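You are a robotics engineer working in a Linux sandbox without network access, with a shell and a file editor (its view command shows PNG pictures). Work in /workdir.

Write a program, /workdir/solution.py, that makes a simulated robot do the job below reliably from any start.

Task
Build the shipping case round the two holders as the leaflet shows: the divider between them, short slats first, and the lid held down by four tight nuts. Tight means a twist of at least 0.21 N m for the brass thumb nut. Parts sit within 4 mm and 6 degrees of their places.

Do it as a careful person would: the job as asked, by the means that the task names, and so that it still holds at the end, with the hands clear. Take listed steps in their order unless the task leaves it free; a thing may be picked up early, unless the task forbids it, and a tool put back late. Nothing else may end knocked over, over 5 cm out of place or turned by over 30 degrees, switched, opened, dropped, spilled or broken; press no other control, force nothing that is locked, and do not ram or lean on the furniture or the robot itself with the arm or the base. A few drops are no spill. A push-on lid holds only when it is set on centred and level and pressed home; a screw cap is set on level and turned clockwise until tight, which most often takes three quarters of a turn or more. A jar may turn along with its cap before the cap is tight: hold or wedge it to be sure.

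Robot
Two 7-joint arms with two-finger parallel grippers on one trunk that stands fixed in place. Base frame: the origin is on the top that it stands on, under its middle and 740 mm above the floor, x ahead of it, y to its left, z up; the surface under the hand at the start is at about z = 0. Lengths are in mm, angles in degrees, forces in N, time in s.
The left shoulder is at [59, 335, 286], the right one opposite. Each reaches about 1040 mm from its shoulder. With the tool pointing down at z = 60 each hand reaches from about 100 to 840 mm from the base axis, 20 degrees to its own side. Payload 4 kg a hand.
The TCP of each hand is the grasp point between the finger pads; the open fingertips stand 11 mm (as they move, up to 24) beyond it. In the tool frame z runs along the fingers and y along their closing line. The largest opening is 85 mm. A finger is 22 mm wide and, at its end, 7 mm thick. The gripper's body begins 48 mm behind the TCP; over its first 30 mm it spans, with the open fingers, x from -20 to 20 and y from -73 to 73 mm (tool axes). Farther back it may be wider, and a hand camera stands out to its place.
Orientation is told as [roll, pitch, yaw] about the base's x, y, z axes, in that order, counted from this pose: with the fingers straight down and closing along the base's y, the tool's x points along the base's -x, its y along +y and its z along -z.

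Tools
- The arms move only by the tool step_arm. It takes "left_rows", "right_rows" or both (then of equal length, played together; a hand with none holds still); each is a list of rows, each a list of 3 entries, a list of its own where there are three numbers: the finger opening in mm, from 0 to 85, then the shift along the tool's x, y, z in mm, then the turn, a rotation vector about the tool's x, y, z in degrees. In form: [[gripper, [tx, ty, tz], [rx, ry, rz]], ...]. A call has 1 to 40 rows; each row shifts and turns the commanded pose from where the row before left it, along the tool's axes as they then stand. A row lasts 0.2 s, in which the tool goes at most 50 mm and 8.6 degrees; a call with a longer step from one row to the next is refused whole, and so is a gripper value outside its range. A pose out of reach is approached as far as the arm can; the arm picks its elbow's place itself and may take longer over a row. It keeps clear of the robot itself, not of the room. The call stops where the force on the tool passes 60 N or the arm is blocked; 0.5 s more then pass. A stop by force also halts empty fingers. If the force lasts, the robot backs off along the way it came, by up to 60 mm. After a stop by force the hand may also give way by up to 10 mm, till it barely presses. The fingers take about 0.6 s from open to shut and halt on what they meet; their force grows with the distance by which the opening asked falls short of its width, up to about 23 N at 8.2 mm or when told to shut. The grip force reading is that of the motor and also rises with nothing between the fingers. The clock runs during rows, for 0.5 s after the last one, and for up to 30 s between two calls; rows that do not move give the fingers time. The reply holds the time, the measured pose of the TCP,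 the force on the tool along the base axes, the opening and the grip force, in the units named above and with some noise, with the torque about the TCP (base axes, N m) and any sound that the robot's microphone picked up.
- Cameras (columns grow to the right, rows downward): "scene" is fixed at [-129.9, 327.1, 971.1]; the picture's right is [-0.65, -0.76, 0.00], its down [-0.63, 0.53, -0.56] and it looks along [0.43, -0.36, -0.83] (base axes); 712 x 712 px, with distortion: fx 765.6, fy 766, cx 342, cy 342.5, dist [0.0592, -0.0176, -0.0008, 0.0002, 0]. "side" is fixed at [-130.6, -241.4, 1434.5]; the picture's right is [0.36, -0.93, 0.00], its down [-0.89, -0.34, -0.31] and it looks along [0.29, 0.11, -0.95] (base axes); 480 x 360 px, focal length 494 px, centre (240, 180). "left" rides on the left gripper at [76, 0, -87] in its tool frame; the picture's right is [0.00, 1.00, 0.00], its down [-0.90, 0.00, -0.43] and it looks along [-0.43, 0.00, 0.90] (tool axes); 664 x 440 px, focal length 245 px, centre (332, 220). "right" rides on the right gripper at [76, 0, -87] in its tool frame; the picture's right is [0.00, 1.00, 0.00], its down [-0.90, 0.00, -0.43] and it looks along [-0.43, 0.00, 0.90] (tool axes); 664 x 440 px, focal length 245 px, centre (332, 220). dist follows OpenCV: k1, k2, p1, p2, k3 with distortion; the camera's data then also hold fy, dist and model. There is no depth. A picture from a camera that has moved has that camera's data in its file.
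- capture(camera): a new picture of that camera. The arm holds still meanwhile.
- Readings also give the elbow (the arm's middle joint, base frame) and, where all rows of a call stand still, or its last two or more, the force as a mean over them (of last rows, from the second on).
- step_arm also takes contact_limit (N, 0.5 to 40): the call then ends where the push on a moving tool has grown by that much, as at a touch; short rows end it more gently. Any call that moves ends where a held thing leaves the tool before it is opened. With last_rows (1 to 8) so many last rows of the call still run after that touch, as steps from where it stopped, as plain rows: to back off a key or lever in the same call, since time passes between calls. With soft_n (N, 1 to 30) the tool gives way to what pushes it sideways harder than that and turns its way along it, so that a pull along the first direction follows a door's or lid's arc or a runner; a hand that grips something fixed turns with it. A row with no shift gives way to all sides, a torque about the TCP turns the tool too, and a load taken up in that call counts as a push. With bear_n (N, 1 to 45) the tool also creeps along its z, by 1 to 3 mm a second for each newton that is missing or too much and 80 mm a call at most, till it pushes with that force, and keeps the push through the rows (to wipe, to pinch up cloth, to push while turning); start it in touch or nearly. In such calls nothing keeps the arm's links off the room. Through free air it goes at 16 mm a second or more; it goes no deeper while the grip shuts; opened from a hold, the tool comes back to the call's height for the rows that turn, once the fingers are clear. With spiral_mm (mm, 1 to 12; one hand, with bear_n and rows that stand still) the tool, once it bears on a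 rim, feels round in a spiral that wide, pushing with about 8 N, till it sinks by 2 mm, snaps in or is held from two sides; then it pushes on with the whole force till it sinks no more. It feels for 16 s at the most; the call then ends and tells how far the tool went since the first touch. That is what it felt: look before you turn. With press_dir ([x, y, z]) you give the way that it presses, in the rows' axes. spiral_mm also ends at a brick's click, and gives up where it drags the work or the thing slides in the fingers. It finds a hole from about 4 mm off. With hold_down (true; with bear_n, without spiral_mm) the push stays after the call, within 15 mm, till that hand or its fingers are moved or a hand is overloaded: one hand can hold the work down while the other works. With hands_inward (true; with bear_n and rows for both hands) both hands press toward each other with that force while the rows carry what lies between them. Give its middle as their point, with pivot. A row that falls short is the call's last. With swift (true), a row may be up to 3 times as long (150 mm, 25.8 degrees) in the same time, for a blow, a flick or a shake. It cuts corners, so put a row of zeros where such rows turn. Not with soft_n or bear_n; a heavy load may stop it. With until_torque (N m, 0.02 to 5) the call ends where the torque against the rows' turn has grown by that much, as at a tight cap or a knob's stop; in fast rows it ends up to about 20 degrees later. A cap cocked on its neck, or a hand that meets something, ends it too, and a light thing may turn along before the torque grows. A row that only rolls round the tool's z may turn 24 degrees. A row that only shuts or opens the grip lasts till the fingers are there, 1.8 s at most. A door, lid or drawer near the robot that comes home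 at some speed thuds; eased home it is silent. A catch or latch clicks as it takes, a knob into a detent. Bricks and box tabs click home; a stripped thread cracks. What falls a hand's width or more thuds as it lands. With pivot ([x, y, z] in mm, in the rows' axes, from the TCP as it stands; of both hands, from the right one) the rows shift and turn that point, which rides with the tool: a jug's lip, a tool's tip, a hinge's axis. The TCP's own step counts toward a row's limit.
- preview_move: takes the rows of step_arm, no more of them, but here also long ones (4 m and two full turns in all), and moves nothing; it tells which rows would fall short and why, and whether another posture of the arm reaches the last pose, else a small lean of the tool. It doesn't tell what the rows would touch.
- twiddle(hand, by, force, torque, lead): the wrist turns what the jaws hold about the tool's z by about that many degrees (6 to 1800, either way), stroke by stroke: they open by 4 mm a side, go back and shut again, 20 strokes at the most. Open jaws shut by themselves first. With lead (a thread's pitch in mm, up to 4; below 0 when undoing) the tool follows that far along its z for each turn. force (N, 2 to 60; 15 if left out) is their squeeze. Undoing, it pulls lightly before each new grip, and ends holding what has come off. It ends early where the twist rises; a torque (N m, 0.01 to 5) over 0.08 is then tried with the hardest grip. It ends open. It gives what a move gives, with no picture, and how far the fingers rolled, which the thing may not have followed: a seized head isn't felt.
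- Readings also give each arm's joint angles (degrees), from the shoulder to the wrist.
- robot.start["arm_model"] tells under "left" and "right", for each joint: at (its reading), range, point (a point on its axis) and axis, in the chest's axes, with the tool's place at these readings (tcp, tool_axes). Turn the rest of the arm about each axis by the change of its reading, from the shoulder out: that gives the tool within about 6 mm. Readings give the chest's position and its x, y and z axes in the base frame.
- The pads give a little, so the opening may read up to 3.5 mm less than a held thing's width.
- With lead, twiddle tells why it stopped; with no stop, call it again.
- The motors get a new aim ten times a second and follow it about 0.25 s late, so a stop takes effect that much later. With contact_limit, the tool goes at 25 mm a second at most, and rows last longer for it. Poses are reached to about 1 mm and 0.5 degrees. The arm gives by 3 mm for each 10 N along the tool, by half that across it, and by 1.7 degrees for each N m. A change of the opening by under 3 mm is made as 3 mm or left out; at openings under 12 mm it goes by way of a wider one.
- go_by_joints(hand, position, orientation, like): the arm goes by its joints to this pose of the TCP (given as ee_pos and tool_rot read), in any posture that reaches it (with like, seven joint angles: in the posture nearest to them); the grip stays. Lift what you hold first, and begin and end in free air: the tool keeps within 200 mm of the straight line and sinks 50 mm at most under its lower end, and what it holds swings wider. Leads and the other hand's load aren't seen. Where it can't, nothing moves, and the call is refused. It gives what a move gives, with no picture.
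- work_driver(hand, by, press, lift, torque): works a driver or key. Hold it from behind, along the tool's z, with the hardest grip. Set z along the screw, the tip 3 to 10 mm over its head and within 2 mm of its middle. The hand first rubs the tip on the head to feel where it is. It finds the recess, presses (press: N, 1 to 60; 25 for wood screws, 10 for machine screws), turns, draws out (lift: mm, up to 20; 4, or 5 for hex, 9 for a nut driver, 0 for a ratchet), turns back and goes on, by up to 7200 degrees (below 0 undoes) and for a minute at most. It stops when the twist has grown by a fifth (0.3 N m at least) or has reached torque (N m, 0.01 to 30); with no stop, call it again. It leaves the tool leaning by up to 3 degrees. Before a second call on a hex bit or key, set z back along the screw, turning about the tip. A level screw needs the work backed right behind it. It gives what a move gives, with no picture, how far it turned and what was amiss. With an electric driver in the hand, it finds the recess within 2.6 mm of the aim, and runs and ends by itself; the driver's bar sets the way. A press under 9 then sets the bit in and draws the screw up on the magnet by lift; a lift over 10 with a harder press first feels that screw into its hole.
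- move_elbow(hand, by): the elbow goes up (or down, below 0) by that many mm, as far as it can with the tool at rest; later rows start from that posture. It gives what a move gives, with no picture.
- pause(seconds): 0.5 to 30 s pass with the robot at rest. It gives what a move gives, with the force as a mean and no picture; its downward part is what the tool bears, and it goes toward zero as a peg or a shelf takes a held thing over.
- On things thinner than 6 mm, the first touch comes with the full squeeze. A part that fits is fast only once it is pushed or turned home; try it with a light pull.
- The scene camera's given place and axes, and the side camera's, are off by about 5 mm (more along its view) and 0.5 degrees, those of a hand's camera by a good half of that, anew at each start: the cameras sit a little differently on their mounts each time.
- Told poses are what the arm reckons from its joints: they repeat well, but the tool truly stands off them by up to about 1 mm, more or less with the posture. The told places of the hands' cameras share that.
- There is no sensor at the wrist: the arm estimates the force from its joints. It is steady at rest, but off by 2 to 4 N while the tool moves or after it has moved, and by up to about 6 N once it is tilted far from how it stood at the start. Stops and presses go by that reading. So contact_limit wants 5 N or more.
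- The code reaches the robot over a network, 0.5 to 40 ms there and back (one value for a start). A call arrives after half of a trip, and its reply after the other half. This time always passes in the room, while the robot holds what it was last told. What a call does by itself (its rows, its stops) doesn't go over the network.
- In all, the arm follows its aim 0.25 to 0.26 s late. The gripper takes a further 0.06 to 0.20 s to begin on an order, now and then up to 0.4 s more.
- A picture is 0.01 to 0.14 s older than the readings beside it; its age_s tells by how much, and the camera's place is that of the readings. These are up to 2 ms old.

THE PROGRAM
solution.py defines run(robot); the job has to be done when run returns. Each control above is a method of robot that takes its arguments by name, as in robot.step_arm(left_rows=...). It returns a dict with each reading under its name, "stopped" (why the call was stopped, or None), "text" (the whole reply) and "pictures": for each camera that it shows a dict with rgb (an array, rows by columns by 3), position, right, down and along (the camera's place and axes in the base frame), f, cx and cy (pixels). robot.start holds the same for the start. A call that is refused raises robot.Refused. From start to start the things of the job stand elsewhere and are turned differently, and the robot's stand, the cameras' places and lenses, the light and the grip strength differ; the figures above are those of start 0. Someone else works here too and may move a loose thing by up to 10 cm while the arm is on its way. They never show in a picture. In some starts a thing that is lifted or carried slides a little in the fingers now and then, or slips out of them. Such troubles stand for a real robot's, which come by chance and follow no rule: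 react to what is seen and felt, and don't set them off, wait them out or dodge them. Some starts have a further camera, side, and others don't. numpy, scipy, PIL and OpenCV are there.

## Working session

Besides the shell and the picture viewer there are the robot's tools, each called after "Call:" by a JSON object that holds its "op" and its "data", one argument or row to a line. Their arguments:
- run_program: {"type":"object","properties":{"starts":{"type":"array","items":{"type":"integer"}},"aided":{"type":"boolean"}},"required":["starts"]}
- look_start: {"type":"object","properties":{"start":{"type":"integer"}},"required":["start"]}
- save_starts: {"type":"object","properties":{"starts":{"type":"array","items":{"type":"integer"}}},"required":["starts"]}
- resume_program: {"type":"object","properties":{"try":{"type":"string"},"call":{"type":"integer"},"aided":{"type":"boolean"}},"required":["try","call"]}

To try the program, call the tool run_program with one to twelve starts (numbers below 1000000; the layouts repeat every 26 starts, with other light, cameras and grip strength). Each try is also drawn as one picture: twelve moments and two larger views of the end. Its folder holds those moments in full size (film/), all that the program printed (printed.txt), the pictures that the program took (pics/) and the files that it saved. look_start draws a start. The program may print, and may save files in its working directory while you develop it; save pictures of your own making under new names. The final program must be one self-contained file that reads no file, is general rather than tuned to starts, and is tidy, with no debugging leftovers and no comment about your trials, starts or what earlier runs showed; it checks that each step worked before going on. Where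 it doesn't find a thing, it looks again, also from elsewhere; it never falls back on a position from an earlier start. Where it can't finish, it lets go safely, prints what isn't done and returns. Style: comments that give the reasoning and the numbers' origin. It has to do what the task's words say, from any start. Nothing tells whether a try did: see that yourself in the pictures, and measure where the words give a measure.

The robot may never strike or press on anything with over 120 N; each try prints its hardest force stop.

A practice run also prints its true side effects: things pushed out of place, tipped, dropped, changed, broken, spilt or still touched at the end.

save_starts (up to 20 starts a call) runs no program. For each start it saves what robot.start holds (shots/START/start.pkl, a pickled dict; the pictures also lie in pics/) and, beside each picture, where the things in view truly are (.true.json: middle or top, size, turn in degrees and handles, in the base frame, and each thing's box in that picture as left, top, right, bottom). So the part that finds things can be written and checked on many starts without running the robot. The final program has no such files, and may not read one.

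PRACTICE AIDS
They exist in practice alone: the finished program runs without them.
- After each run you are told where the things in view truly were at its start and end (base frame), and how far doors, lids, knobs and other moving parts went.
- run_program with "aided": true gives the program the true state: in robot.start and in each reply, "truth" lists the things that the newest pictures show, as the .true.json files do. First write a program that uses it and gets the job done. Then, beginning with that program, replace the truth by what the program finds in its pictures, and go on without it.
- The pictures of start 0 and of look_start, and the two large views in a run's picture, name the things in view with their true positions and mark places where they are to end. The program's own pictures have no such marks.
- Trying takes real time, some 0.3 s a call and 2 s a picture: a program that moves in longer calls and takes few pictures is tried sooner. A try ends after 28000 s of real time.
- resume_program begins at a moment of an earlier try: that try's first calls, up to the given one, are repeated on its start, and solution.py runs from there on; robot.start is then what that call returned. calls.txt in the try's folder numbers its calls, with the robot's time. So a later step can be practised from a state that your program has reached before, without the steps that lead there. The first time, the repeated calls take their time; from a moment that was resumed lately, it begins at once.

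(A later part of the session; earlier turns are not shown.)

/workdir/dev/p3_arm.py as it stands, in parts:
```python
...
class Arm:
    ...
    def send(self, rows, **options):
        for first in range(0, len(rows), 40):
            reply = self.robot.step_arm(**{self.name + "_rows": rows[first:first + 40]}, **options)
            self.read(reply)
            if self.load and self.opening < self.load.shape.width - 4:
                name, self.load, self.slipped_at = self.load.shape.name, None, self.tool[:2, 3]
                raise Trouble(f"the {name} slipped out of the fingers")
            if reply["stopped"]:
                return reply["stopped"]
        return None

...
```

```bash
cd /workdir && grep -n "TROUBLE the right\|REFUSED" runs/071_start200/log.txt | cut -c1-200; for n in $(grep -n "TROUBLE the right" runs/071_start200/log.txt | cut -d: -f1); do echo ----; sed -n "$((n-42)),$((n+8))p" runs/071_start200/log.txt | grep -v "fit[0-9]" | sed 's/F \[[^]]*\] M \[[^]]*\]//; s/step_arm //' | cut -c1-260; done
```

```text
469:!! TROUBLE the right hand didn't get where it was sent: out of reach
830:#1173 REFUSED go_by_joints it found no way there; nothing moved
833:!! TROUBLE the right hand didn't get where it was sent: out of reach
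----
#583 t1736.6 r1.2 right {'right_rows': 9} [491.4, -391.9, 319.4] [-0.2, 15.2, -70.1]  w 85.2 g0 q [-48, 34, -57, 74, 13, 90, 104]  
#586 t1741.0 r1.5 right {'right_rows': 14} [411.0, -421.4, 290.5] [0.3, -0.1, -150.2]  w 85.2 g0 q [-44, 12, -35, 99, 7, 71, 37]  
#589 t1743.5 r0.8 right {'right_rows': 5} [400.6, -242.0, 259.4] [0.2, 9.8, -130.1]  w 85.2 g0 q [-32, 7, -45, 112, -1, 56, 38]  
#592 t1748.6 r2.1 right {'right_rows': 18} [320.9, -161.8, 269.6] [0.2, 19.7, -60.0]  w 85.2 g0 q [-48, 24, -82, 110, 4, 65, 85]  
#595 t1752.8 r1.7 right {'right_rows': 13} [471.5, -122.0, 328.9] [0.2, 20.2, 0.2]  w 85.2 g0 q [-3, 50, -73, 55, 32, 113, 126]  
#598 t1757.3 r1.7 right {'right_rows': 15} [337.5, -434.6, 309.1] [0.0, -0.4, -7.7]  w 85.2 g0 q [-89, 35, -107, 106, 34, 86, 148]  
#601 t1762.1 r1.8 right {'right_rows': 16} [390.9, -362.2, 310.4] [-0.1, -0.3, -67.1]  w 85.2 g0 q [-68, 19, -81, 100, 19, 77, 96]  
#604 t1766.0 r1.4 right {'right_rows': 12} [481.5, -374.9, 310.5] [0.0, 0.1, -127.9]  w 85.2 g0 q [-41, 24, -52, 85, 19, 80, 40]  
#607 t1769.3 r1.2 right {'right_rows': 9} [516.4, -458.9, 310.1] [-0.1, -0.1, 172.2]  w 85.2 g0 q [-37, 27, -35, 76, 15, 82, -5]  
#610 t1772.7 r1.1 right {'right_rows': 9} [459.8, -529.1, 310.0] [-0.5, 0.1, 112.5]  w 85.2 g0 q [-42, 21, -22, 82, 7, 78, -48]  
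#613 t1776.6 r1.4 right {'right_rows': 12} [371.0, -516.6, 310.2] [-0.2, 0.3, 52.3]  w 85.2 g0 q [-37, 8, -7, 97, 2, 75, -98]  
   case (394.6 -104.9 -0.2 | -0.1 0.3 -0.7) s0.71
   detect stand 0.1s
   detect nut 1.1s (371.5 -519.2 -0.4 | -0.0 -0.0 0.0)s1.00 1(419.9 -465.8 -0.2 | 0.0 -0.1 96.5)s0.60
== call 615 real 1350s: put_in, 4 steps left, next nut
   plan 1.2s cost 4.7 right nut1  (419.9 -465.8 -0.2 | 0.0 -0.1 96.5) tool (418.2 -450.1 27.3 | -0.0 -39.9 -83.5) w26 o46   
#616 t1791.2 r6.2 right {'right_rows': 35} [418.3, -449.9, 233.4] [0.4, -40.1, -83.6]  w 46.1 g0 q [-28, 26, -55, 117, 60, 79, 40]  
#619 t1793.7 r0.8 right {'right_rows': 5} [416.4, -448.6, 69.1] [0.1, -40.1, -83.6]  w 46.1 g0 q [-17, 49, -43, 126, 80, 73, 10]  
#622 t1797.2 r1.4 right {'right_rows': 10, 'contact_limit': 8} [417.1, -449.5, 27.9] [0.0, -40.0, -82.1]  w 46.1 g0 q [-15, 55, -39, 126, 86, 72, 4]  
#625 t1799.0 r0.4 right {'right_rows': 1, 'contact_limit': 8} [416.8, -450.0, 26.4] [-0.1, -40.0, -79.8]  w 46.1 g0 q [-15, 55, -39, 128, 88, 71, 4]  
#626 t1800.0 r0.8 right {'right_rows': 1} [416.9, -450.0, 26.5] [-0.1, -40.0, -79.8]  w 25.9 g31 q [-15, 55, -39, 128, 88, 71, 4]  
#627 t1804.6 r5.2 right {'right_rows': 18} [309.9, -318.9, 55.9] [0.1, 50.0, -90.1]  w 25.9 g31 q [-87, 83, -73, 126, 42, 49, 78]  
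#628 t1807.0 r2.4 right {'right_rows': 8, 'contact_limit': 8} [309.6, -319.0, 26.7] [0.1, 50.0, -89.6]  w 25.9 g31 q [-86, 86, -69, 125, 46, 48, 79] stopped in row 8 (right hand): the force on the tool changed by as much as was asked; the commanded pose now li
#629 t1807.9 r0.6 right {'right_rows': 1} [309.6, -319.0, 26.6] [0.1, 50.0, -89.6]  w 35.3 g0 q [-86, 86, -69, 125, 46, 48, 79]  
#630 t1809.8 r1.0 right {'right_rows': 6} [310.2, -319.7, 240.9] [0.1, 50.0, -89.6]  w 35.3 g0 q [-91, 67, -99, 120, 18, 65, 74]  
   plan 0.5s cost 2.7 right nut  (310.0 -304.9 0.0 | 0.0 0.0 90.0) tool (310.0 -304.9 26.5 | 0.0 0.0 150.0) w26 o46   
#631 t1815.3 r2.7 right {'right_rows': 22} [309.8, -304.6, 239.4] [0.1, 0.0, 149.7]  w 46.1 g0 q [-40, -2, -43, 122, -2, 60, -33]  
#634 t1817.8 r0.8 right {'right_rows': 5} [309.6, -304.5, 68.3] [-0.1, -0.4, 150.1]  w 46.1 g0 q [-17, 25, -29, 140, 32, 22, -70]  
#637 t1821.4 r1.4 right {'right_rows': 10, 'contact_limit': 8} [309.5, -305.4, 28.0] [0.0, -0.2, 150.1]  w 46.1 g0 q [-4, 31, -13, 142, 42, 10, -78]  
#640 t1823.5 r0.8 right {'right_rows': 1} [309.6, -305.2, 28.1] [0.0, -0.1, 150.1]  w 27.6 g31 q [-4, 31, -13, 142, 42, 10, -78]  
#641 t1829.2 r4.7 right {'right_rows': 22} [308.3, -306.6, 243.4] [-0.1, -0.1, 150.1]  w 27.6 g31 q [-44, -3, -45, 121, -3, 61, -30]  
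#642 t1838.9 r8.2 right {'right_rows': 40} [253.2, -169.5, 396.9] [0.2, -40.9, -71.4]  w 27.6 g30 q [23, 18, -62, 92, 32, 118, 24]  
#643 t1846.9 r7.3 right {'right_rows': 39} [279.6, -105.6, 134.7] [0.0, -61.8, -1.0]  w 27.6 g31 q [61, 71, -66, 145, 74, 117, -25]  
#644 t1848.0 r1.0 right {'right_rows': 3} [278.3, -103.4, 224.8] [0.2, -61.9, -1.4]  w 27.6 g31 q [55, 46, -72, 142, 67, 109, -2]  
!! TROUBLE the right hand didn't get where it was sent: out of reach
#645 t1856.7 r7.4 right {'right_rows': 40} [245.5, -171.5, 393.2] [0.2, -25.8, -123.3]  w 27.6 g31 q [30, 10, -20, 86, 7, 110, 7]  
#646 t1863.0 r5.5 right {'right_rows': 29} [310.3, -305.4, 244.5] [0.1, 0.2, 150.0]  w 27.6 g31 q [8, -3, 2, 122, 0, 61, -36]  
#647 t1871.5 r7.3 right {'right_rows': 40, 'contact_limit': 8} [310.1, -305.0, 46.8] [-0.2, -0.2, 150.0]  w 27.6 g31 q [6, 26, 1, 142, -2, 12, -33]  
#648 t1873.1 r1.4 right {'right_rows': 5, 'contact_limit': 8} [309.6, -304.8, 27.7] [-0.2, -0.2, 150.0]  w 27.6 g31 q [5, 30, 0, 143, -3, 7, -32] stopped in row 5 (right hand): the force on the tool changed by as much as was asked; the commanded pose now lies 
#649 t1874.0 r0.6 right {'right_rows': 1} [309.6, -304.8, 27.6] [-0.2, -0.2, 150.0]  w 36.7 g0 q [5, 30, 0, 143, -3, 7, -32]  
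#650 t1875.7 r0.9 right {'right_rows': 6} [310.7, -304.9, 240.9] [-0.2, -0.3, 149.9]  w 36.7 g0 q [8, -3, 2, 122, 0, 60, -35]  
== call 650 real 1429s: survey, 4 steps left, next nut
#651 t1882.6 r3.4 right {'right_rows': 31} [401.4, -494.0, 269.5] [0.0, 25.2, -10.3]  w 84.7 g0 q [-45, 36, -41, 78, 20, 100, 173]  
----
#1133 t2756.9 r0.4 right {'right_rows': 1, 'contact_limit': 8} [150.7, -532.4, 22.2] [0.2, 60.1, -159.6]  w 46.1 g0 q [-153, 78, -48, 124, 14, 41, 121]  
#1134 t2758.0 r0.8 right {'right_rows': 1} [150.8, -532.5, 22.1] [0.2, 60.1, -159.6]  w 28.1 g31 q [-153, 78, -48, 124, 14, 41, 121]  
#1135 t2761.8 r3.2 right {'right_rows': 14} [152.1, -531.7, 240.2] [0.2, 60.1, -159.6]  w 28.1 g31 q [-165, 52, -75, 124, -7, 64, 112]  
#1136 t2765.1 r3.0 right {'right_rows': 10} [-100.1, -624.0, 431.0] [-0.1, -0.1, -159.9]  w 28.1 g31 q [-152, 5, -37, 80, 3, 96, 136]  
#1137 t2765.9 r0.6 move_elbow right {'by': 100} [-100.2, -624.0, 431.1] [-0.1, -0.1, -159.9]  w 28.1 g31 q [-152, 5, -37, 80, 3, 96, 136]  
#1138 t2769.0 r2.6 go_by_joints right {'position': [-109.8, -642.2, 430.0], 'orientation': [0.0, -0.0, 151.6], 'like': [-118.4, 5.0, 0.0, 80.0, 0.0, 95.0, 70.0]} [-109.3, -643.0, 429.7] [-0.2, 0.1, 151.5]  w 28.1 g30 q [-134, 7, -18, 77, 2, 96, 88]  
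#1139 t2777.6 r7.5 right {'right_rows': 40} [244.6, -621.5, 245.4] [-0.1, -29.6, 45.2]  w 28.1 g31 q [-86, 20, -9, 102, -22, 76, -48]  
#1140 t2778.7 r1.0 right {'right_rows': 3} [236.8, -578.7, 244.8] [-0.1, -29.7, 45.2]  w 28.1 g31 q [-87, 15, -9, 110, -23, 74, -47]  
#1141 t2787.2 r7.3 right {'right_rows': 40, 'contact_limit': 8} [235.0, -580.2, 48.1] [-0.1, -29.7, 45.3]  w 28.1 g31 q [-88, 40, -12, 122, -28, 39, -32]  
#1142 t2789.0 r1.5 right {'right_rows': 5, 'contact_limit': 8} [235.1, -580.2, 29.1] [-0.1, -29.7, 45.2]  w 28.1 g30 q [-88, 43, -12, 122, -28, 36, -30] stopped in row 5 (right hand): the force on the tool changed by as much as was asked; the commanded pose no
#1143 t2789.9 r0.6 right {'right_rows': 1} [235.1, -580.1, 29.0] [-0.1, -29.7, 45.3]  w 36.7 g0 q [-88, 43, -12, 122, -28, 36, -30]  
#1144 t2791.6 r0.9 right {'right_rows': 6} [235.3, -580.4, 242.9] [-0.1, -29.5, 45.0]  w 36.7 g0 q [-87, 15, -10, 110, -23, 73, -47]  
   plan 1.2s cost 4.7 right nut1  (250.0 -566.8 0.0 | 0.0 0.0 45.0) tool (261.2 -555.5 27.5 | 0.0 -40.0 -135.0) w26 o46   
#1145 t2799.1 r3.6 right {'right_rows': 29} [261.0, -554.9, 242.3] [0.1, -39.7, -134.9]  w 46.1 g0 q [-52, 24, -51, 114, 45, 87, 26]  
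#1148 t2801.6 r0.8 right {'right_rows': 5} [262.1, -559.8, 69.2] [-0.1, -40.0, -134.3]  w 46.1 g0 q [-42, 48, -39, 124, 63, 72, 0]  
#1151 t2805.1 r1.4 right {'right_rows': 10, 'contact_limit': 8} [261.4, -560.5, 25.8] [-0.2, -40.4, -133.8]  w 46.1 g0 q [-39, 54, -35, 124, 68, 69, -6]  
#1154 t2806.8 r0.4 right {'right_rows': 1, 'contact_limit': 8} [263.0, -557.9, 27.5] [0.3, -40.0, -133.3]  w 46.1 g0 q [-39, 54, -36, 125, 69, 68, -6]  
#1155 t2807.9 r0.8 right {'right_rows': 1} [263.2, -557.8, 28.7] [0.4, -40.1, -133.3]  w 25.9 g31 q [-39, 54, -36, 125, 69, 69, -6]  
#1156 t2812.9 r4.8 right {'right_rows': 20} [239.6, -525.6, 55.2] [0.0, 49.8, -135.1]  w 25.9 g30 q [-131, 82, -72, 121, 38, 52, 83]  
#1157 t2815.1 r1.9 right {'right_rows': 8, 'contact_limit': 8} [238.9, -524.4, 28.7] [-0.6, 50.1, -135.5]  w 25.9 g31 q [-131, 85, -70, 121, 42, 51, 84] stopped in row 8 (right hand): the force on the tool changed by as much as was asked; the commanded pose no
#1158 t2816.2 r0.7 right {'right_rows': 1} [238.9, -524.4, 28.7] [-0.6, 50.1, -135.5]  w 34.8 g0 q [-131, 85, -70, 121, 42, 51, 84]  
#1159 t2817.9 r0.8 right {'right_rows': 6} [238.1, -524.0, 240.7] [-0.4, 49.9, -135.4]  w 35.3 g0 q [-136, 66, -96, 116, 17, 68, 78]  
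   plan 0.6s cost 1.9 right nut  (250.0 -514.4 0.0 | 0.0 0.0 45.0) tool (250.0 -514.4 26.5 | -0.0 -0.0 145.0) w26 o46   
#1160 t2823.2 r2.5 right {'right_rows': 21} [250.2, -514.3, 239.9] [-0.2, 0.4, 145.2]  w 46.1 g0 q [-101, 0, -55, 120, 0, 60, 11]  
#1163 t2825.7 r0.8 right {'right_rows': 5} [250.3, -512.4, 69.0] [-0.1, -0.3, 145.2]  w 46.1 g0 q [-72, 27, -36, 137, 39, 25, -32]  
#1166 t2829.3 r1.2 right {'right_rows': 10, 'contact_limit': 8} [249.9, -512.8, 25.5] [0.4, 0.0, 144.8]  w 46.1 g0 q [-58, 33, -18, 140, 51, 13, -43]  
#1169 t2831.4 r0.8 right {'right_rows': 1} [250.1, -513.2, 25.9] [0.4, 0.1, 144.8]  w 27.1 g31 q [-58, 33, -18, 140, 51, 13, -43]  
#1170 t2838.9 r7.7 right {'right_rows': 35} [249.7, -333.3, 243.3] [0.1, 0.0, 144.8]  w 27.1 g30 q [-89, -31, -52, 128, -25, 74, 14]  
#1171 t2840.8 r2.1 right {'right_rows': 7} [386.8, -331.8, 430.2] [0.1, -0.1, 144.8]  w 27.1 g31 q [-116, -23, -79, 80, -23, 103, -2]  
#1172 t2843.2 r2.5 move_elbow right {'by': 100} [386.7, -331.8, 430.0] [0.1, 0.0, 144.8]  w 27.1 g31 q [-136, -5, -128, 81, -4, 96, -27]  
#1173 REFUSED go_by_joints it found no way there; nothing moved
#1174 t2848.8 r6.1 right {'right_rows': 36} [390.4, -607.5, 256.9] [-0.2, 0.3, 144.9]  w 27.1 g31 q [-176, -46, -89, 91, -46, 90, 52]  
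#1175 t2849.8 r0.9 right {'right_rows': 5} [391.7, -608.4, 257.1] [0.1, 0.5, 145.4]  w 27.1 g30 q [-175, -46, -90, 91, -46, 89, 52]  
!! TROUBLE the right hand didn't get where it was sent: out of reach
Traceback (most recent call last):
  File "solution.py", line 2228, in experiment
    try: job.run()
         ~~~~~~~^^
  File "solution.py", line 2022, in run
    self.attempt()
    ~~~~~~~~~~~~^^
  File "solution.py", line 2012, in attempt
```

```bash
cd /workdir && grep -l "keeps its posture" runs/*/printed.txt; grep -h -B2 "go_by_joints" runs/0[3-7]*/log.txt | sed 's/F \[[^]]*\] M \[[^]]*\]//; s/step_arm //' | grep -v "^--" | cut -c1-270 | grep -v "rows" | tail -70
```

```text
runs/025_start17/printed.txt
runs/025_start19/printed.txt
runs/029_start43/printed.txt
runs/037_start118/printed.txt
runs/037_start119/printed.txt
runs/037_start121/printed.txt
runs/037_start123/printed.txt
runs/071_start200/printed.txt
#21 t46.6 r0.8 move_elbow left {'by': 100} [363.4, 467.3, 430.1] [-0.2, 0.0, 0.0]  w 85.2 g0 q [30, 3, 59, 82, -2, 96, -152]  
#22 t59.5 r11.7 go_by_joints left {'position': [382.1, 475.3, 430.0], 'orientation': [0.0, -0.0, 113.6], 'like': [-23.6, 5.0, 0.0, 80.0, 0.0, 95.0, 70.0]} [382.5, 475.3, 430.0] [0.2, -0.1, 113.5]  w 85.2 g0 q [-27, 6, -3, 78, 0, 96, 91]  
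#507 t689.0 r3.1 move_elbow left {'by': 100} [359.0, 197.0, 430.6] [0.0, 0.1, 89.9]  w 18.0 g35 q [-18, 4, -45, 81, 3, 96, 63]  
#508 t691.3 r3.1 go_by_joints left {'position': [378.8, 187.8, 430.0], 'orientation': [0.0, -0.0, 65.1], 'like': [24.9, 5.0, 0.0, 80.0, 0.0, 95.0, 70.0]} [379.1, 187.8, 429.7] [0.1, 0.2, 65.0]  w 18.0 g34 q [12, 6, -13, 78, 1, 96, 90]  
#2 t2.5 r0.7 move_elbow left {'by': 100} [390.9, 369.5, 430.0] [0.0, 0.0, 0.0]  w 85.2 g0 q [47, 2, 57, 82, -2, 96, -170]  
#3 t16.2 r11.3 go_by_joints left {'position': [410.7, 371.3, 430.0], 'orientation': [0.0, -0.0, 96.0], 'like': [-6.0, 5.0, 0.0, 80.0, 0.0, 95.0, 70.0]} [410.4, 371.1, 429.6] [-0.1, -0.1, 96.0]  w 85.2 g0 q [-14, 6, -9, 78, 1, 96, 90]  
#21 t46.0 r0.7 move_elbow left {'by': 100} [364.0, 463.0, 429.8] [0.0, 0.0, 0.0]  w 85.1 g0 q [2, 2, 27, 82, -1, 96, -155]  
#22 t59.0 r14.5 go_by_joints left {'position': [382.7, 471.0, 430.0], 'orientation': [0.0, -0.0, 112.8], 'like': [-22.8, 5.0, 0.0, 80.0, 0.0, 95.0, 70.0]} [382.7, 470.7, 430.2] [0.0, -0.2, 112.9]  w 85.1 g0 q [-24, 5, -1, 78, 0, 96, 91]  
#2 t2.2 r1.4 move_elbow left {'by': 100} [356.9, 477.1, 429.5] [0.0, 0.0, 0.1]  w 85.2 g0 q [-10, 2, 17, 82, -1, 96, -153]  
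#3 t15.1 r13.8 go_by_joints left {'position': [375.4, 485.2, 430.0], 'orientation': [0.0, -0.0, 115.4], 'like': [-25.4, 5.0, 0.0, 80.0, 0.0, 95.0, 70.0]} [375.2, 485.0, 429.6] [-0.1, 0.0, 115.6]  w 85.2 g0 q [-27, 5, -1, 78, 0, 96, 91]  
#2 t2.6 r0.8 move_elbow left {'by': 100} [369.9, 450.9, 430.4] [0.0, -0.1, 0.1]  w 85.1 g0 q [10, 2, 34, 82, -1, 96, -157]  
#3 t15.6 r13.4 go_by_joints left {'position': [388.7, 457.5, 430.0], 'orientation': [0.0, -0.0, 110.4], 'like': [-20.4, 5.0, 0.0, 80.0, 0.0, 95.0, 70.0]} [388.5, 457.3, 429.6] [0.0, 0.0, 110.4]  w 85.1 g0 q [-37, 6, -18, 78, 2, 96, 89]  
#489 t633.5 r2.0 move_elbow left {'by': 100} [355.1, 185.4, 429.0] [0.3, 0.4, 91.0]  w 17.9 g33 q [-93, -10, -102, 80, -10, 98, 78]  
#490 REFUSED go_by_joints it found no way there; nothing moved
#506 t652.2 r0.9 move_elbow left {'by': 100} [373.5, 436.2, 429.7] [-0.4, -0.1, 46.9]  w 26.0 g0 q [-158, -5, -130, 81, -4, 96, 160]  
#507 t658.5 r4.7 go_by_joints left {'position': [394.2, 441.4, 430.0], 'orientation': [-0.0, -0.0, 107.6], 'like': [-17.6, 5.0, 0.0, 80.0, 0.0, 95.0, 70.0]} [394.5, 441.4, 429.5] [-0.1, -0.1, 107.7]  w 26.0 g0 q [-33, 6, -16, 78, 2, 96, 89]  
#553 t730.8 r1.4 move_elbow right {'by': 100} [369.5, -226.7, 430.5] [-0.2, 0.1, -90.2]  w 18.0 g28 q [-98, -10, -99, 80, -11, 98, 88]  
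#554 REFUSED go_by_joints it found no way there; nothing moved
#570 t748.7 r0.5 move_elbow right {'by': 100} [371.5, -438.4, 429.8] [0.1, 0.2, -47.6]  w 26.0 g0 q [-158, -5, -130, 80, -4, 97, 160]  
#571 t754.9 r4.4 go_by_joints right {'position': [390.5, -444.3, 430.0], 'orientation': [0.0, -0.0, -108.2], 'like': [-18.2, 5.0, 0.0, 80.0, 0.0, 95.0, 70.0]} [390.1, -443.8, 430.2] [0.1, 0.2, -108.1]  w 26.0 g0 q [-33, 6, -16, 78, 1, 96, 90]  
#2 t2.6 r1.1 move_elbow left {'by': 100} [355.1, 483.2, 430.1] [0.0, 0.0, 0.0]  w 85.1 g0 q [8, 2, 38, 82, -1, 96, -150]  
#3 t15.4 r14.7 go_by_joints left {'position': [373.2, 491.4, 430.0], 'orientation': [0.0, -0.0, 116.5], 'like': [-26.5, 5.0, 0.0, 80.0, 0.0, 95.0, 70.0]} [373.3, 491.1, 429.5] [0.0, 0.0, 116.7]  w 85.1 g0 q [-26, 5, 1, 78, 0, 96, 91]  
#530 t723.5 r1.5 move_elbow left {'by': 100} [351.9, 182.3, 429.6] [0.1, 0.2, 89.6]  w 17.9 g41 q [-90, -10, -99, 81, -11, 98, 80]  
#531 REFUSED go_by_joints it found no way there; nothing moved
#545 t737.4 r1.7 move_elbow left {'by': 100} [350.4, 178.9, 429.9] [0.0, 0.2, 89.8]  w 25.9 g0 q [-101, -6, -117, 81, -5, 97, 73]  
#546 t743.3 r5.6 go_by_joints left {'position': [368.1, 169.2, 430.0], 'orientation': [0.0, -0.0, 61.7], 'like': [28.3, 5.0, 0.0, 80.0, 0.0, 95.0, 70.0]} [368.3, 168.8, 429.7] [-0.2, 0.1, 61.6]  w 25.9 g0 q [15, 5, -14, 79, 1, 96, 90]  
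#2 t2.4 r1.3 move_elbow left {'by': 100} [374.1, 438.0, 429.8] [0.0, 0.0, -0.1]  w 85.1 g0 q [6, 2, 27, 82, -1, 96, -159]  
#3 t15.6 r13.4 go_by_joints left {'position': [393.1, 444.0, 430.0], 'orientation': [0.0, -0.0, 108.1], 'like': [-18.1, 5.0, 0.0, 80.0, 0.0, 95.0, 70.0]} [392.5, 444.4, 429.5] [-0.2, -0.2, 108.1]  w 85.1 g0 q [-27, 6, -10, 78, 1, 96, 90]  
#509 t692.7 r1.6 move_elbow left {'by': 100} [360.1, 197.5, 429.8] [0.1, -0.3, 90.1]  w 18.2 g29 q [-95, -10, -102, 80, -10, 98, 81]  
#510 REFUSED go_by_joints it found no way there; nothing moved
#527 t712.1 r0.9 move_elbow left {'by': 100} [374.8, 435.9, 430.3] [-0.3, 0.2, 46.6]  w 26.1 g0 q [-156, -6, -128, 80, -5, 97, 161]  
#528 t718.4 r6.1 go_by_joints left {'position': [394.0, 441.4, 430.0], 'orientation': [0.0, -0.0, 107.6], 'like': [-17.6, 5.0, 0.0, 80.0, 0.0, 95.0, 70.0]} [394.4, 441.2, 430.0] [0.1, 0.0, 107.5]  w 26.1 g0 q [-35, 6, -19, 78, 2, 96, 89]  
#2 t2.6 r0.9 move_elbow left {'by': 100} [391.2, 350.2, 429.8] [0.0, 0.0, 0.0]  w 85.3 g0 q [33, 2, 38, 82, -1, 96, -174]  
#3 t16.5 r10.1 go_by_joints left {'position': [411.5, 351.3, 430.0], 'orientation': [0.0, -0.0, 92.7], 'like': [-2.7, 5.0, 0.0, 80.0, 0.0, 95.0, 70.0]} [411.3, 350.9, 429.7] [0.1, -0.1, 92.5]  w 85.3 g0 q [-18, 6, -16, 78, 2, 96, 89]  
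#2 t2.6 r0.4 move_elbow left {'by': 100} [389.5, 375.4, 429.8] [0.0, 0.1, 0.1]  w 85.2 g0 q [29, 2, 40, 82, -1, 96, -170]  
#3 t16.3 r10.4 go_by_joints left {'position': [409.2, 377.6, 430.0], 'orientation': [0.0, -0.0, 97.0], 'like': [-7.0, 5.0, 0.0, 80.0, 0.0, 95.0, 70.0]} [409.1, 377.8, 430.1] [-0.3, 0.2, 96.8]  w 85.2 g0 q [-14, 5, -6, 78, 0, 96, 91]  
#2 t3.0 r0.9 move_elbow left {'by': 100} [322.4, 531.9, 429.7] [0.0, 0.0, 0.1]  w 85.2 g0 q [-19, 2, 20, 82, -1, 96, -141]  
#3 t15.2 r13.2 go_by_joints left {'position': [338.1, 544.3, 430.0], 'orientation': [0.0, -0.0, 126.8], 'like': [-36.8, 5.0, 0.0, 80.0, 0.0, 95.0, 70.0]} [338.0, 544.5, 430.5] [-0.1, -0.2, 126.9]  w 85.2 g0 q [-51, 6, -15, 78, 2, 96, 89]  
#2 t2.6 r0.5 move_elbow left {'by': 100} [347.3, 496.3, 429.6] [0.0, 0.1, 0.2]  w 85.3 g0 q [0, 2, 32, 82, -1, 96, -148]  
#3 t15.3 r11.1 go_by_joints left {'position': [364.6, 506.5, 430.0], 'orientation': [0.0, -0.0, 119.3], 'like': [-29.3, 5.0, 0.0, 80.0, 0.0, 95.0, 70.0]} [364.5, 506.6, 429.7] [0.1, -0.2, 119.5]  w 85.3 g0 q [-41, 6, -12, 78, 2, 96, 89]  
#321 t482.2 r0.5 move_elbow right {'by': 100} [387.3, -268.7, 430.2] [0.1, 0.1, -58.3]  w 85.3 g0 q [-45, 9, -66, 80, 8, 97, 102]  
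#322 t485.8 r2.3 go_by_joints right {'position': [407.2, -263.9, 430.0], 'orientation': [0.0, -0.0, -78.6], 'like': [11.4, 5.0, 0.0, 80.0, 0.0, 95.0, 70.0]} [408.0, -263.7, 430.0] [-0.1, 0.1, -78.5]  w 85.3 g0 q [5, 6, -6, 78, 0, 96, 90]  
#2 t2.4 r0.3 move_elbow left {'by': 100} [387.0, 392.4, 429.8] [0.0, 0.0, -0.2]  w 85.1 g0 q [51, 3, 67, 83, -3, 96, -164]  
#3 t15.8 r4.6 go_by_joints left {'position': [407.0, 396.3, 430.0], 'orientation': [0.0, -0.0, 100.1], 'like': [-10.1, 5.0, 0.0, 80.0, 0.0, 95.0, 70.0]} [406.5, 396.3, 430.2] [-0.1, 0.1, 100.1]  w 85.1 g0 q [-23, 6, -14, 78, 1, 96, 89]  
#2 t2.7 r0.3 move_elbow left {'by': 100} [335.3, 514.5, 430.1] [0.0, 0.0, -0.1]  w 85.2 g0 q [-12, 2, 24, 82, -1, 96, -145]  
#3 t15.2 r4.1 go_by_joints left {'position': [352.1, 525.3, 430.0], 'orientation': [0.0, 0.0, 122.9], 'like': [-32.9, 5.0, 0.0, 80.0, 0.0, 95.0, 70.0]} [351.9, 525.0, 430.0] [0.2, -0.2, 123.2]  w 85.2 g0 q [-44, 6, -12, 78, 1, 96, 89]  
#2 t2.8 r0.3 move_elbow left {'by': 100} [390.8, 364.5, 429.6] [0.0, 0.0, 0.1]  w 85.2 g0 q [43, 2, 52, 83, -2, 96, -171]  
#3 t16.6 r4.7 go_by_joints left {'position': [411.1, 365.8, 430.0], 'orientation': [0.0, -0.0, 95.1], 'like': [-5.1, 5.0, 0.0, 80.0, 0.0, 95.0, 70.0]} [411.0, 366.1, 429.8] [-0.1, 0.0, 95.1]  w 85.2 g0 q [-15, 6, -11, 78, 1, 96, 90]  
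#2 t3.2 r0.7 move_elbow left {'by': 100} [387.6, 261.9, 430.3] [0.0, 0.0, 0.0]  w 85.3 g0 q [117, -12, 90, 82, 12, 97, 155]  
#3 t8.6 r2.5 go_by_joints left {'position': [407.4, 257.4, 430.0], 'orientation': [0.0, -0.0, 78.5], 'like': [11.5, 5.0, 0.0, 80.0, 0.0, 95.0, 70.0]} [407.3, 257.2, 430.1] [0.0, -0.3, 78.4]  w 85.3 g0 q [12, 6, 0, 78, 0, 96, 90]  
#21 t36.8 r0.4 move_elbow left {'by': 100} [356.8, 479.5, 430.3] [0.0, -0.1, -0.1]  w 85.1 g0 q [-2, 2, 26, 82, -1, 96, -152]  
#22 t49.7 r5.1 go_by_joints left {'position': [374.4, 488.4, 430.0], 'orientation': [0.0, -0.0, 115.9], 'like': [-25.9, 5.0, 0.0, 80.0, 0.0, 95.0, 70.0]} [374.5, 488.6, 430.1] [-0.1, 0.0, 116.1]  w 85.1 g0 q [-27, 5, 0, 78, 0, 96, 91]  
#2 t3.3 r0.7 move_elbow left {'by': 100} [393.6, 349.2, 429.8] [0.1, 0.0, 0.2]  w 85.3 g0 q [101, -13, 88, 83, 13, 98, 169]  
#3 t9.3 r2.6 go_by_joints left {'position': [413.9, 350.7, 430.0], 'orientation': [0.0, -0.0, 93.8], 'like': [-3.8, 5.0, 0.0, 80.0, 0.0, 95.0, 70.0]} [414.3, 350.8, 429.8] [0.0, 0.1, 93.6]  w 85.3 g0 q [-18, 6, -16, 77, 2, 96, 88]  
#2 t2.8 r0.4 move_elbow left {'by': 100} [324.6, 529.0, 429.9] [0.0, 0.0, 0.1]  w 85.2 g0 q [-18, 2, 21, 82, -1, 96, -142]  
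#3 t15.0 r5.3 go_by_joints left {'position': [340.7, 541.0, 430.0], 'orientation': [0.0, -0.0, 126.1], 'like': [-36.1, 5.0, 0.0, 80.0, 0.0, 95.0, 70.0]} [340.6, 540.5, 429.6] [0.0, -0.2, 126.4]  w 85.2 g0 q [-49, 6, -14, 78, 2, 96, 89]  
#901 t2475.5 r0.3 move_elbow left {'by': 100} [375.0, 247.5, 430.3] [0.1, -0.1, 50.0]  w 85.3 g0 q [-48, 9, -74, 81, 9, 97, 106]  
#902 t2479.3 r1.7 go_by_joints left {'position': [394.7, 242.2, 430.0], 'orientation': [0.0, -0.0, 74.7], 'like': [15.3, 5.0, 0.0, 80.0, 0.0, 95.0, 70.0]} [395.1, 242.1, 430.4] [-0.2, 0.0, 74.8]  w 85.3 g0 q [9, 5, -7, 79, 1, 96, 90]  
#1094 t2830.3 r0.8 move_elbow left {'by': 100} [364.1, 214.2, 429.5] [0.0, -0.2, 50.1]  w 84.8 g0 q [-25, 4, -50, 81, 4, 96, 106]  ['stops so far: 1']
#1095 t2832.7 r1.1 go_by_joints left {'position': [382.8, 206.4, 430.0], 'orientation': [0.0, -0.0, 68.5], 'like': [21.5, 5.0, 0.0, 80.0, 0.0, 95.0, 70.0]} [382.9, 207.3, 429.6] [0.0, 0.2, 68.3]  w 84.8 g0 q [14, 5, -7, 79, 0, 96, 90]  ['stops so far: 1']
#771 t2080.5 r0.7 move_elbow right {'by': 100} [387.2, -333.8, 430.7] [0.0, 0.1, 140.2]  w 25.9 g30 q [-60, 8, -68, 80, 7, 96, -47]  
#772 t2088.2 r7.1 go_by_joints right {'position': [406.9, -333.6, 430.0], 'orientation': [0.0, -0.0, -89.9], 'like': [0.1, 5.0, 0.0, 80.0, 0.0, 95.0, 70.0]} [406.7, -334.3, 430.2] [0.1, 0.3, -90.0]  w 25.9 g31 q [-2, 5, 0, 79, 0, 96, 91]  
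#803 t2149.9 r0.4 move_elbow right {'by': 100} [375.4, -247.5, 430.1] [0.0, 0.0, -54.1]  w 85.2 g0 q [-44, 7, -67, 81, 7, 96, 104]  
#804 t2153.3 r1.8 go_by_joints right {'position': [394.6, -242.4, 430.0], 'orientation': [0.0, -0.0, -74.8], 'like': [15.2, 5.0, 0.0, 80.0, 0.0, 95.0, 70.0]} [394.8, -241.6, 429.8] [-0.1, 0.0, -74.7]  w 85.2 g0 q [8, 5, -7, 79, 1, 96, 90]  
#1028 t2548.6 r0.7 move_elbow right {'by': 100} [381.3, -276.4, 429.1] [0.0, -0.1, -58.9]  w 85.2 g0 q [-45, 6, -61, 81, 5, 96, 106]  
#1029 t2551.8 r1.5 go_by_joints right {'position': [401.6, -273.5, 430.0], 'orientation': [-0.0, -0.0, -80.0], 'like': [10.0, 5.0, 0.0, 80.0, 0.0, 95.0, 70.0]} [401.6, -274.0, 429.9] [-0.1, 0.1, -79.9]  w 85.2 g0 q [6, 5, -3, 79, 0, 96, 91]  
#1137 t2765.9 r0.6 move_elbow right {'by': 100} [-100.2, -624.0, 431.1] [-0.1, -0.1, -159.9]  w 28.1 g31 q [-152, 5, -37, 80, 3, 96, 136]  
#1138 t2769.0 r2.6 go_by_joints right {'position': [-109.8, -642.2, 430.0], 'orientation': [0.0, -0.0, 151.6], 'like': [-118.4, 5.0, 0.0, 80.0, 0.0, 95.0, 70.0]} [-109.3, -643.0, 429.7] [-0.2, 0.1, 151.5]  w 28.1 g30 q [-134, 7, -18, 77, 2, 96, 88]  
#1172 t2843.2 r2.5 move_elbow right {'by': 100} [386.7, -331.8, 430.0] [0.1, 0.0, 144.8]  w 27.1 g31 q [-136, -5, -128, 81, -4, 96, -27]  
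#1173 REFUSED go_by_joints it found no way there; nothing moved
```

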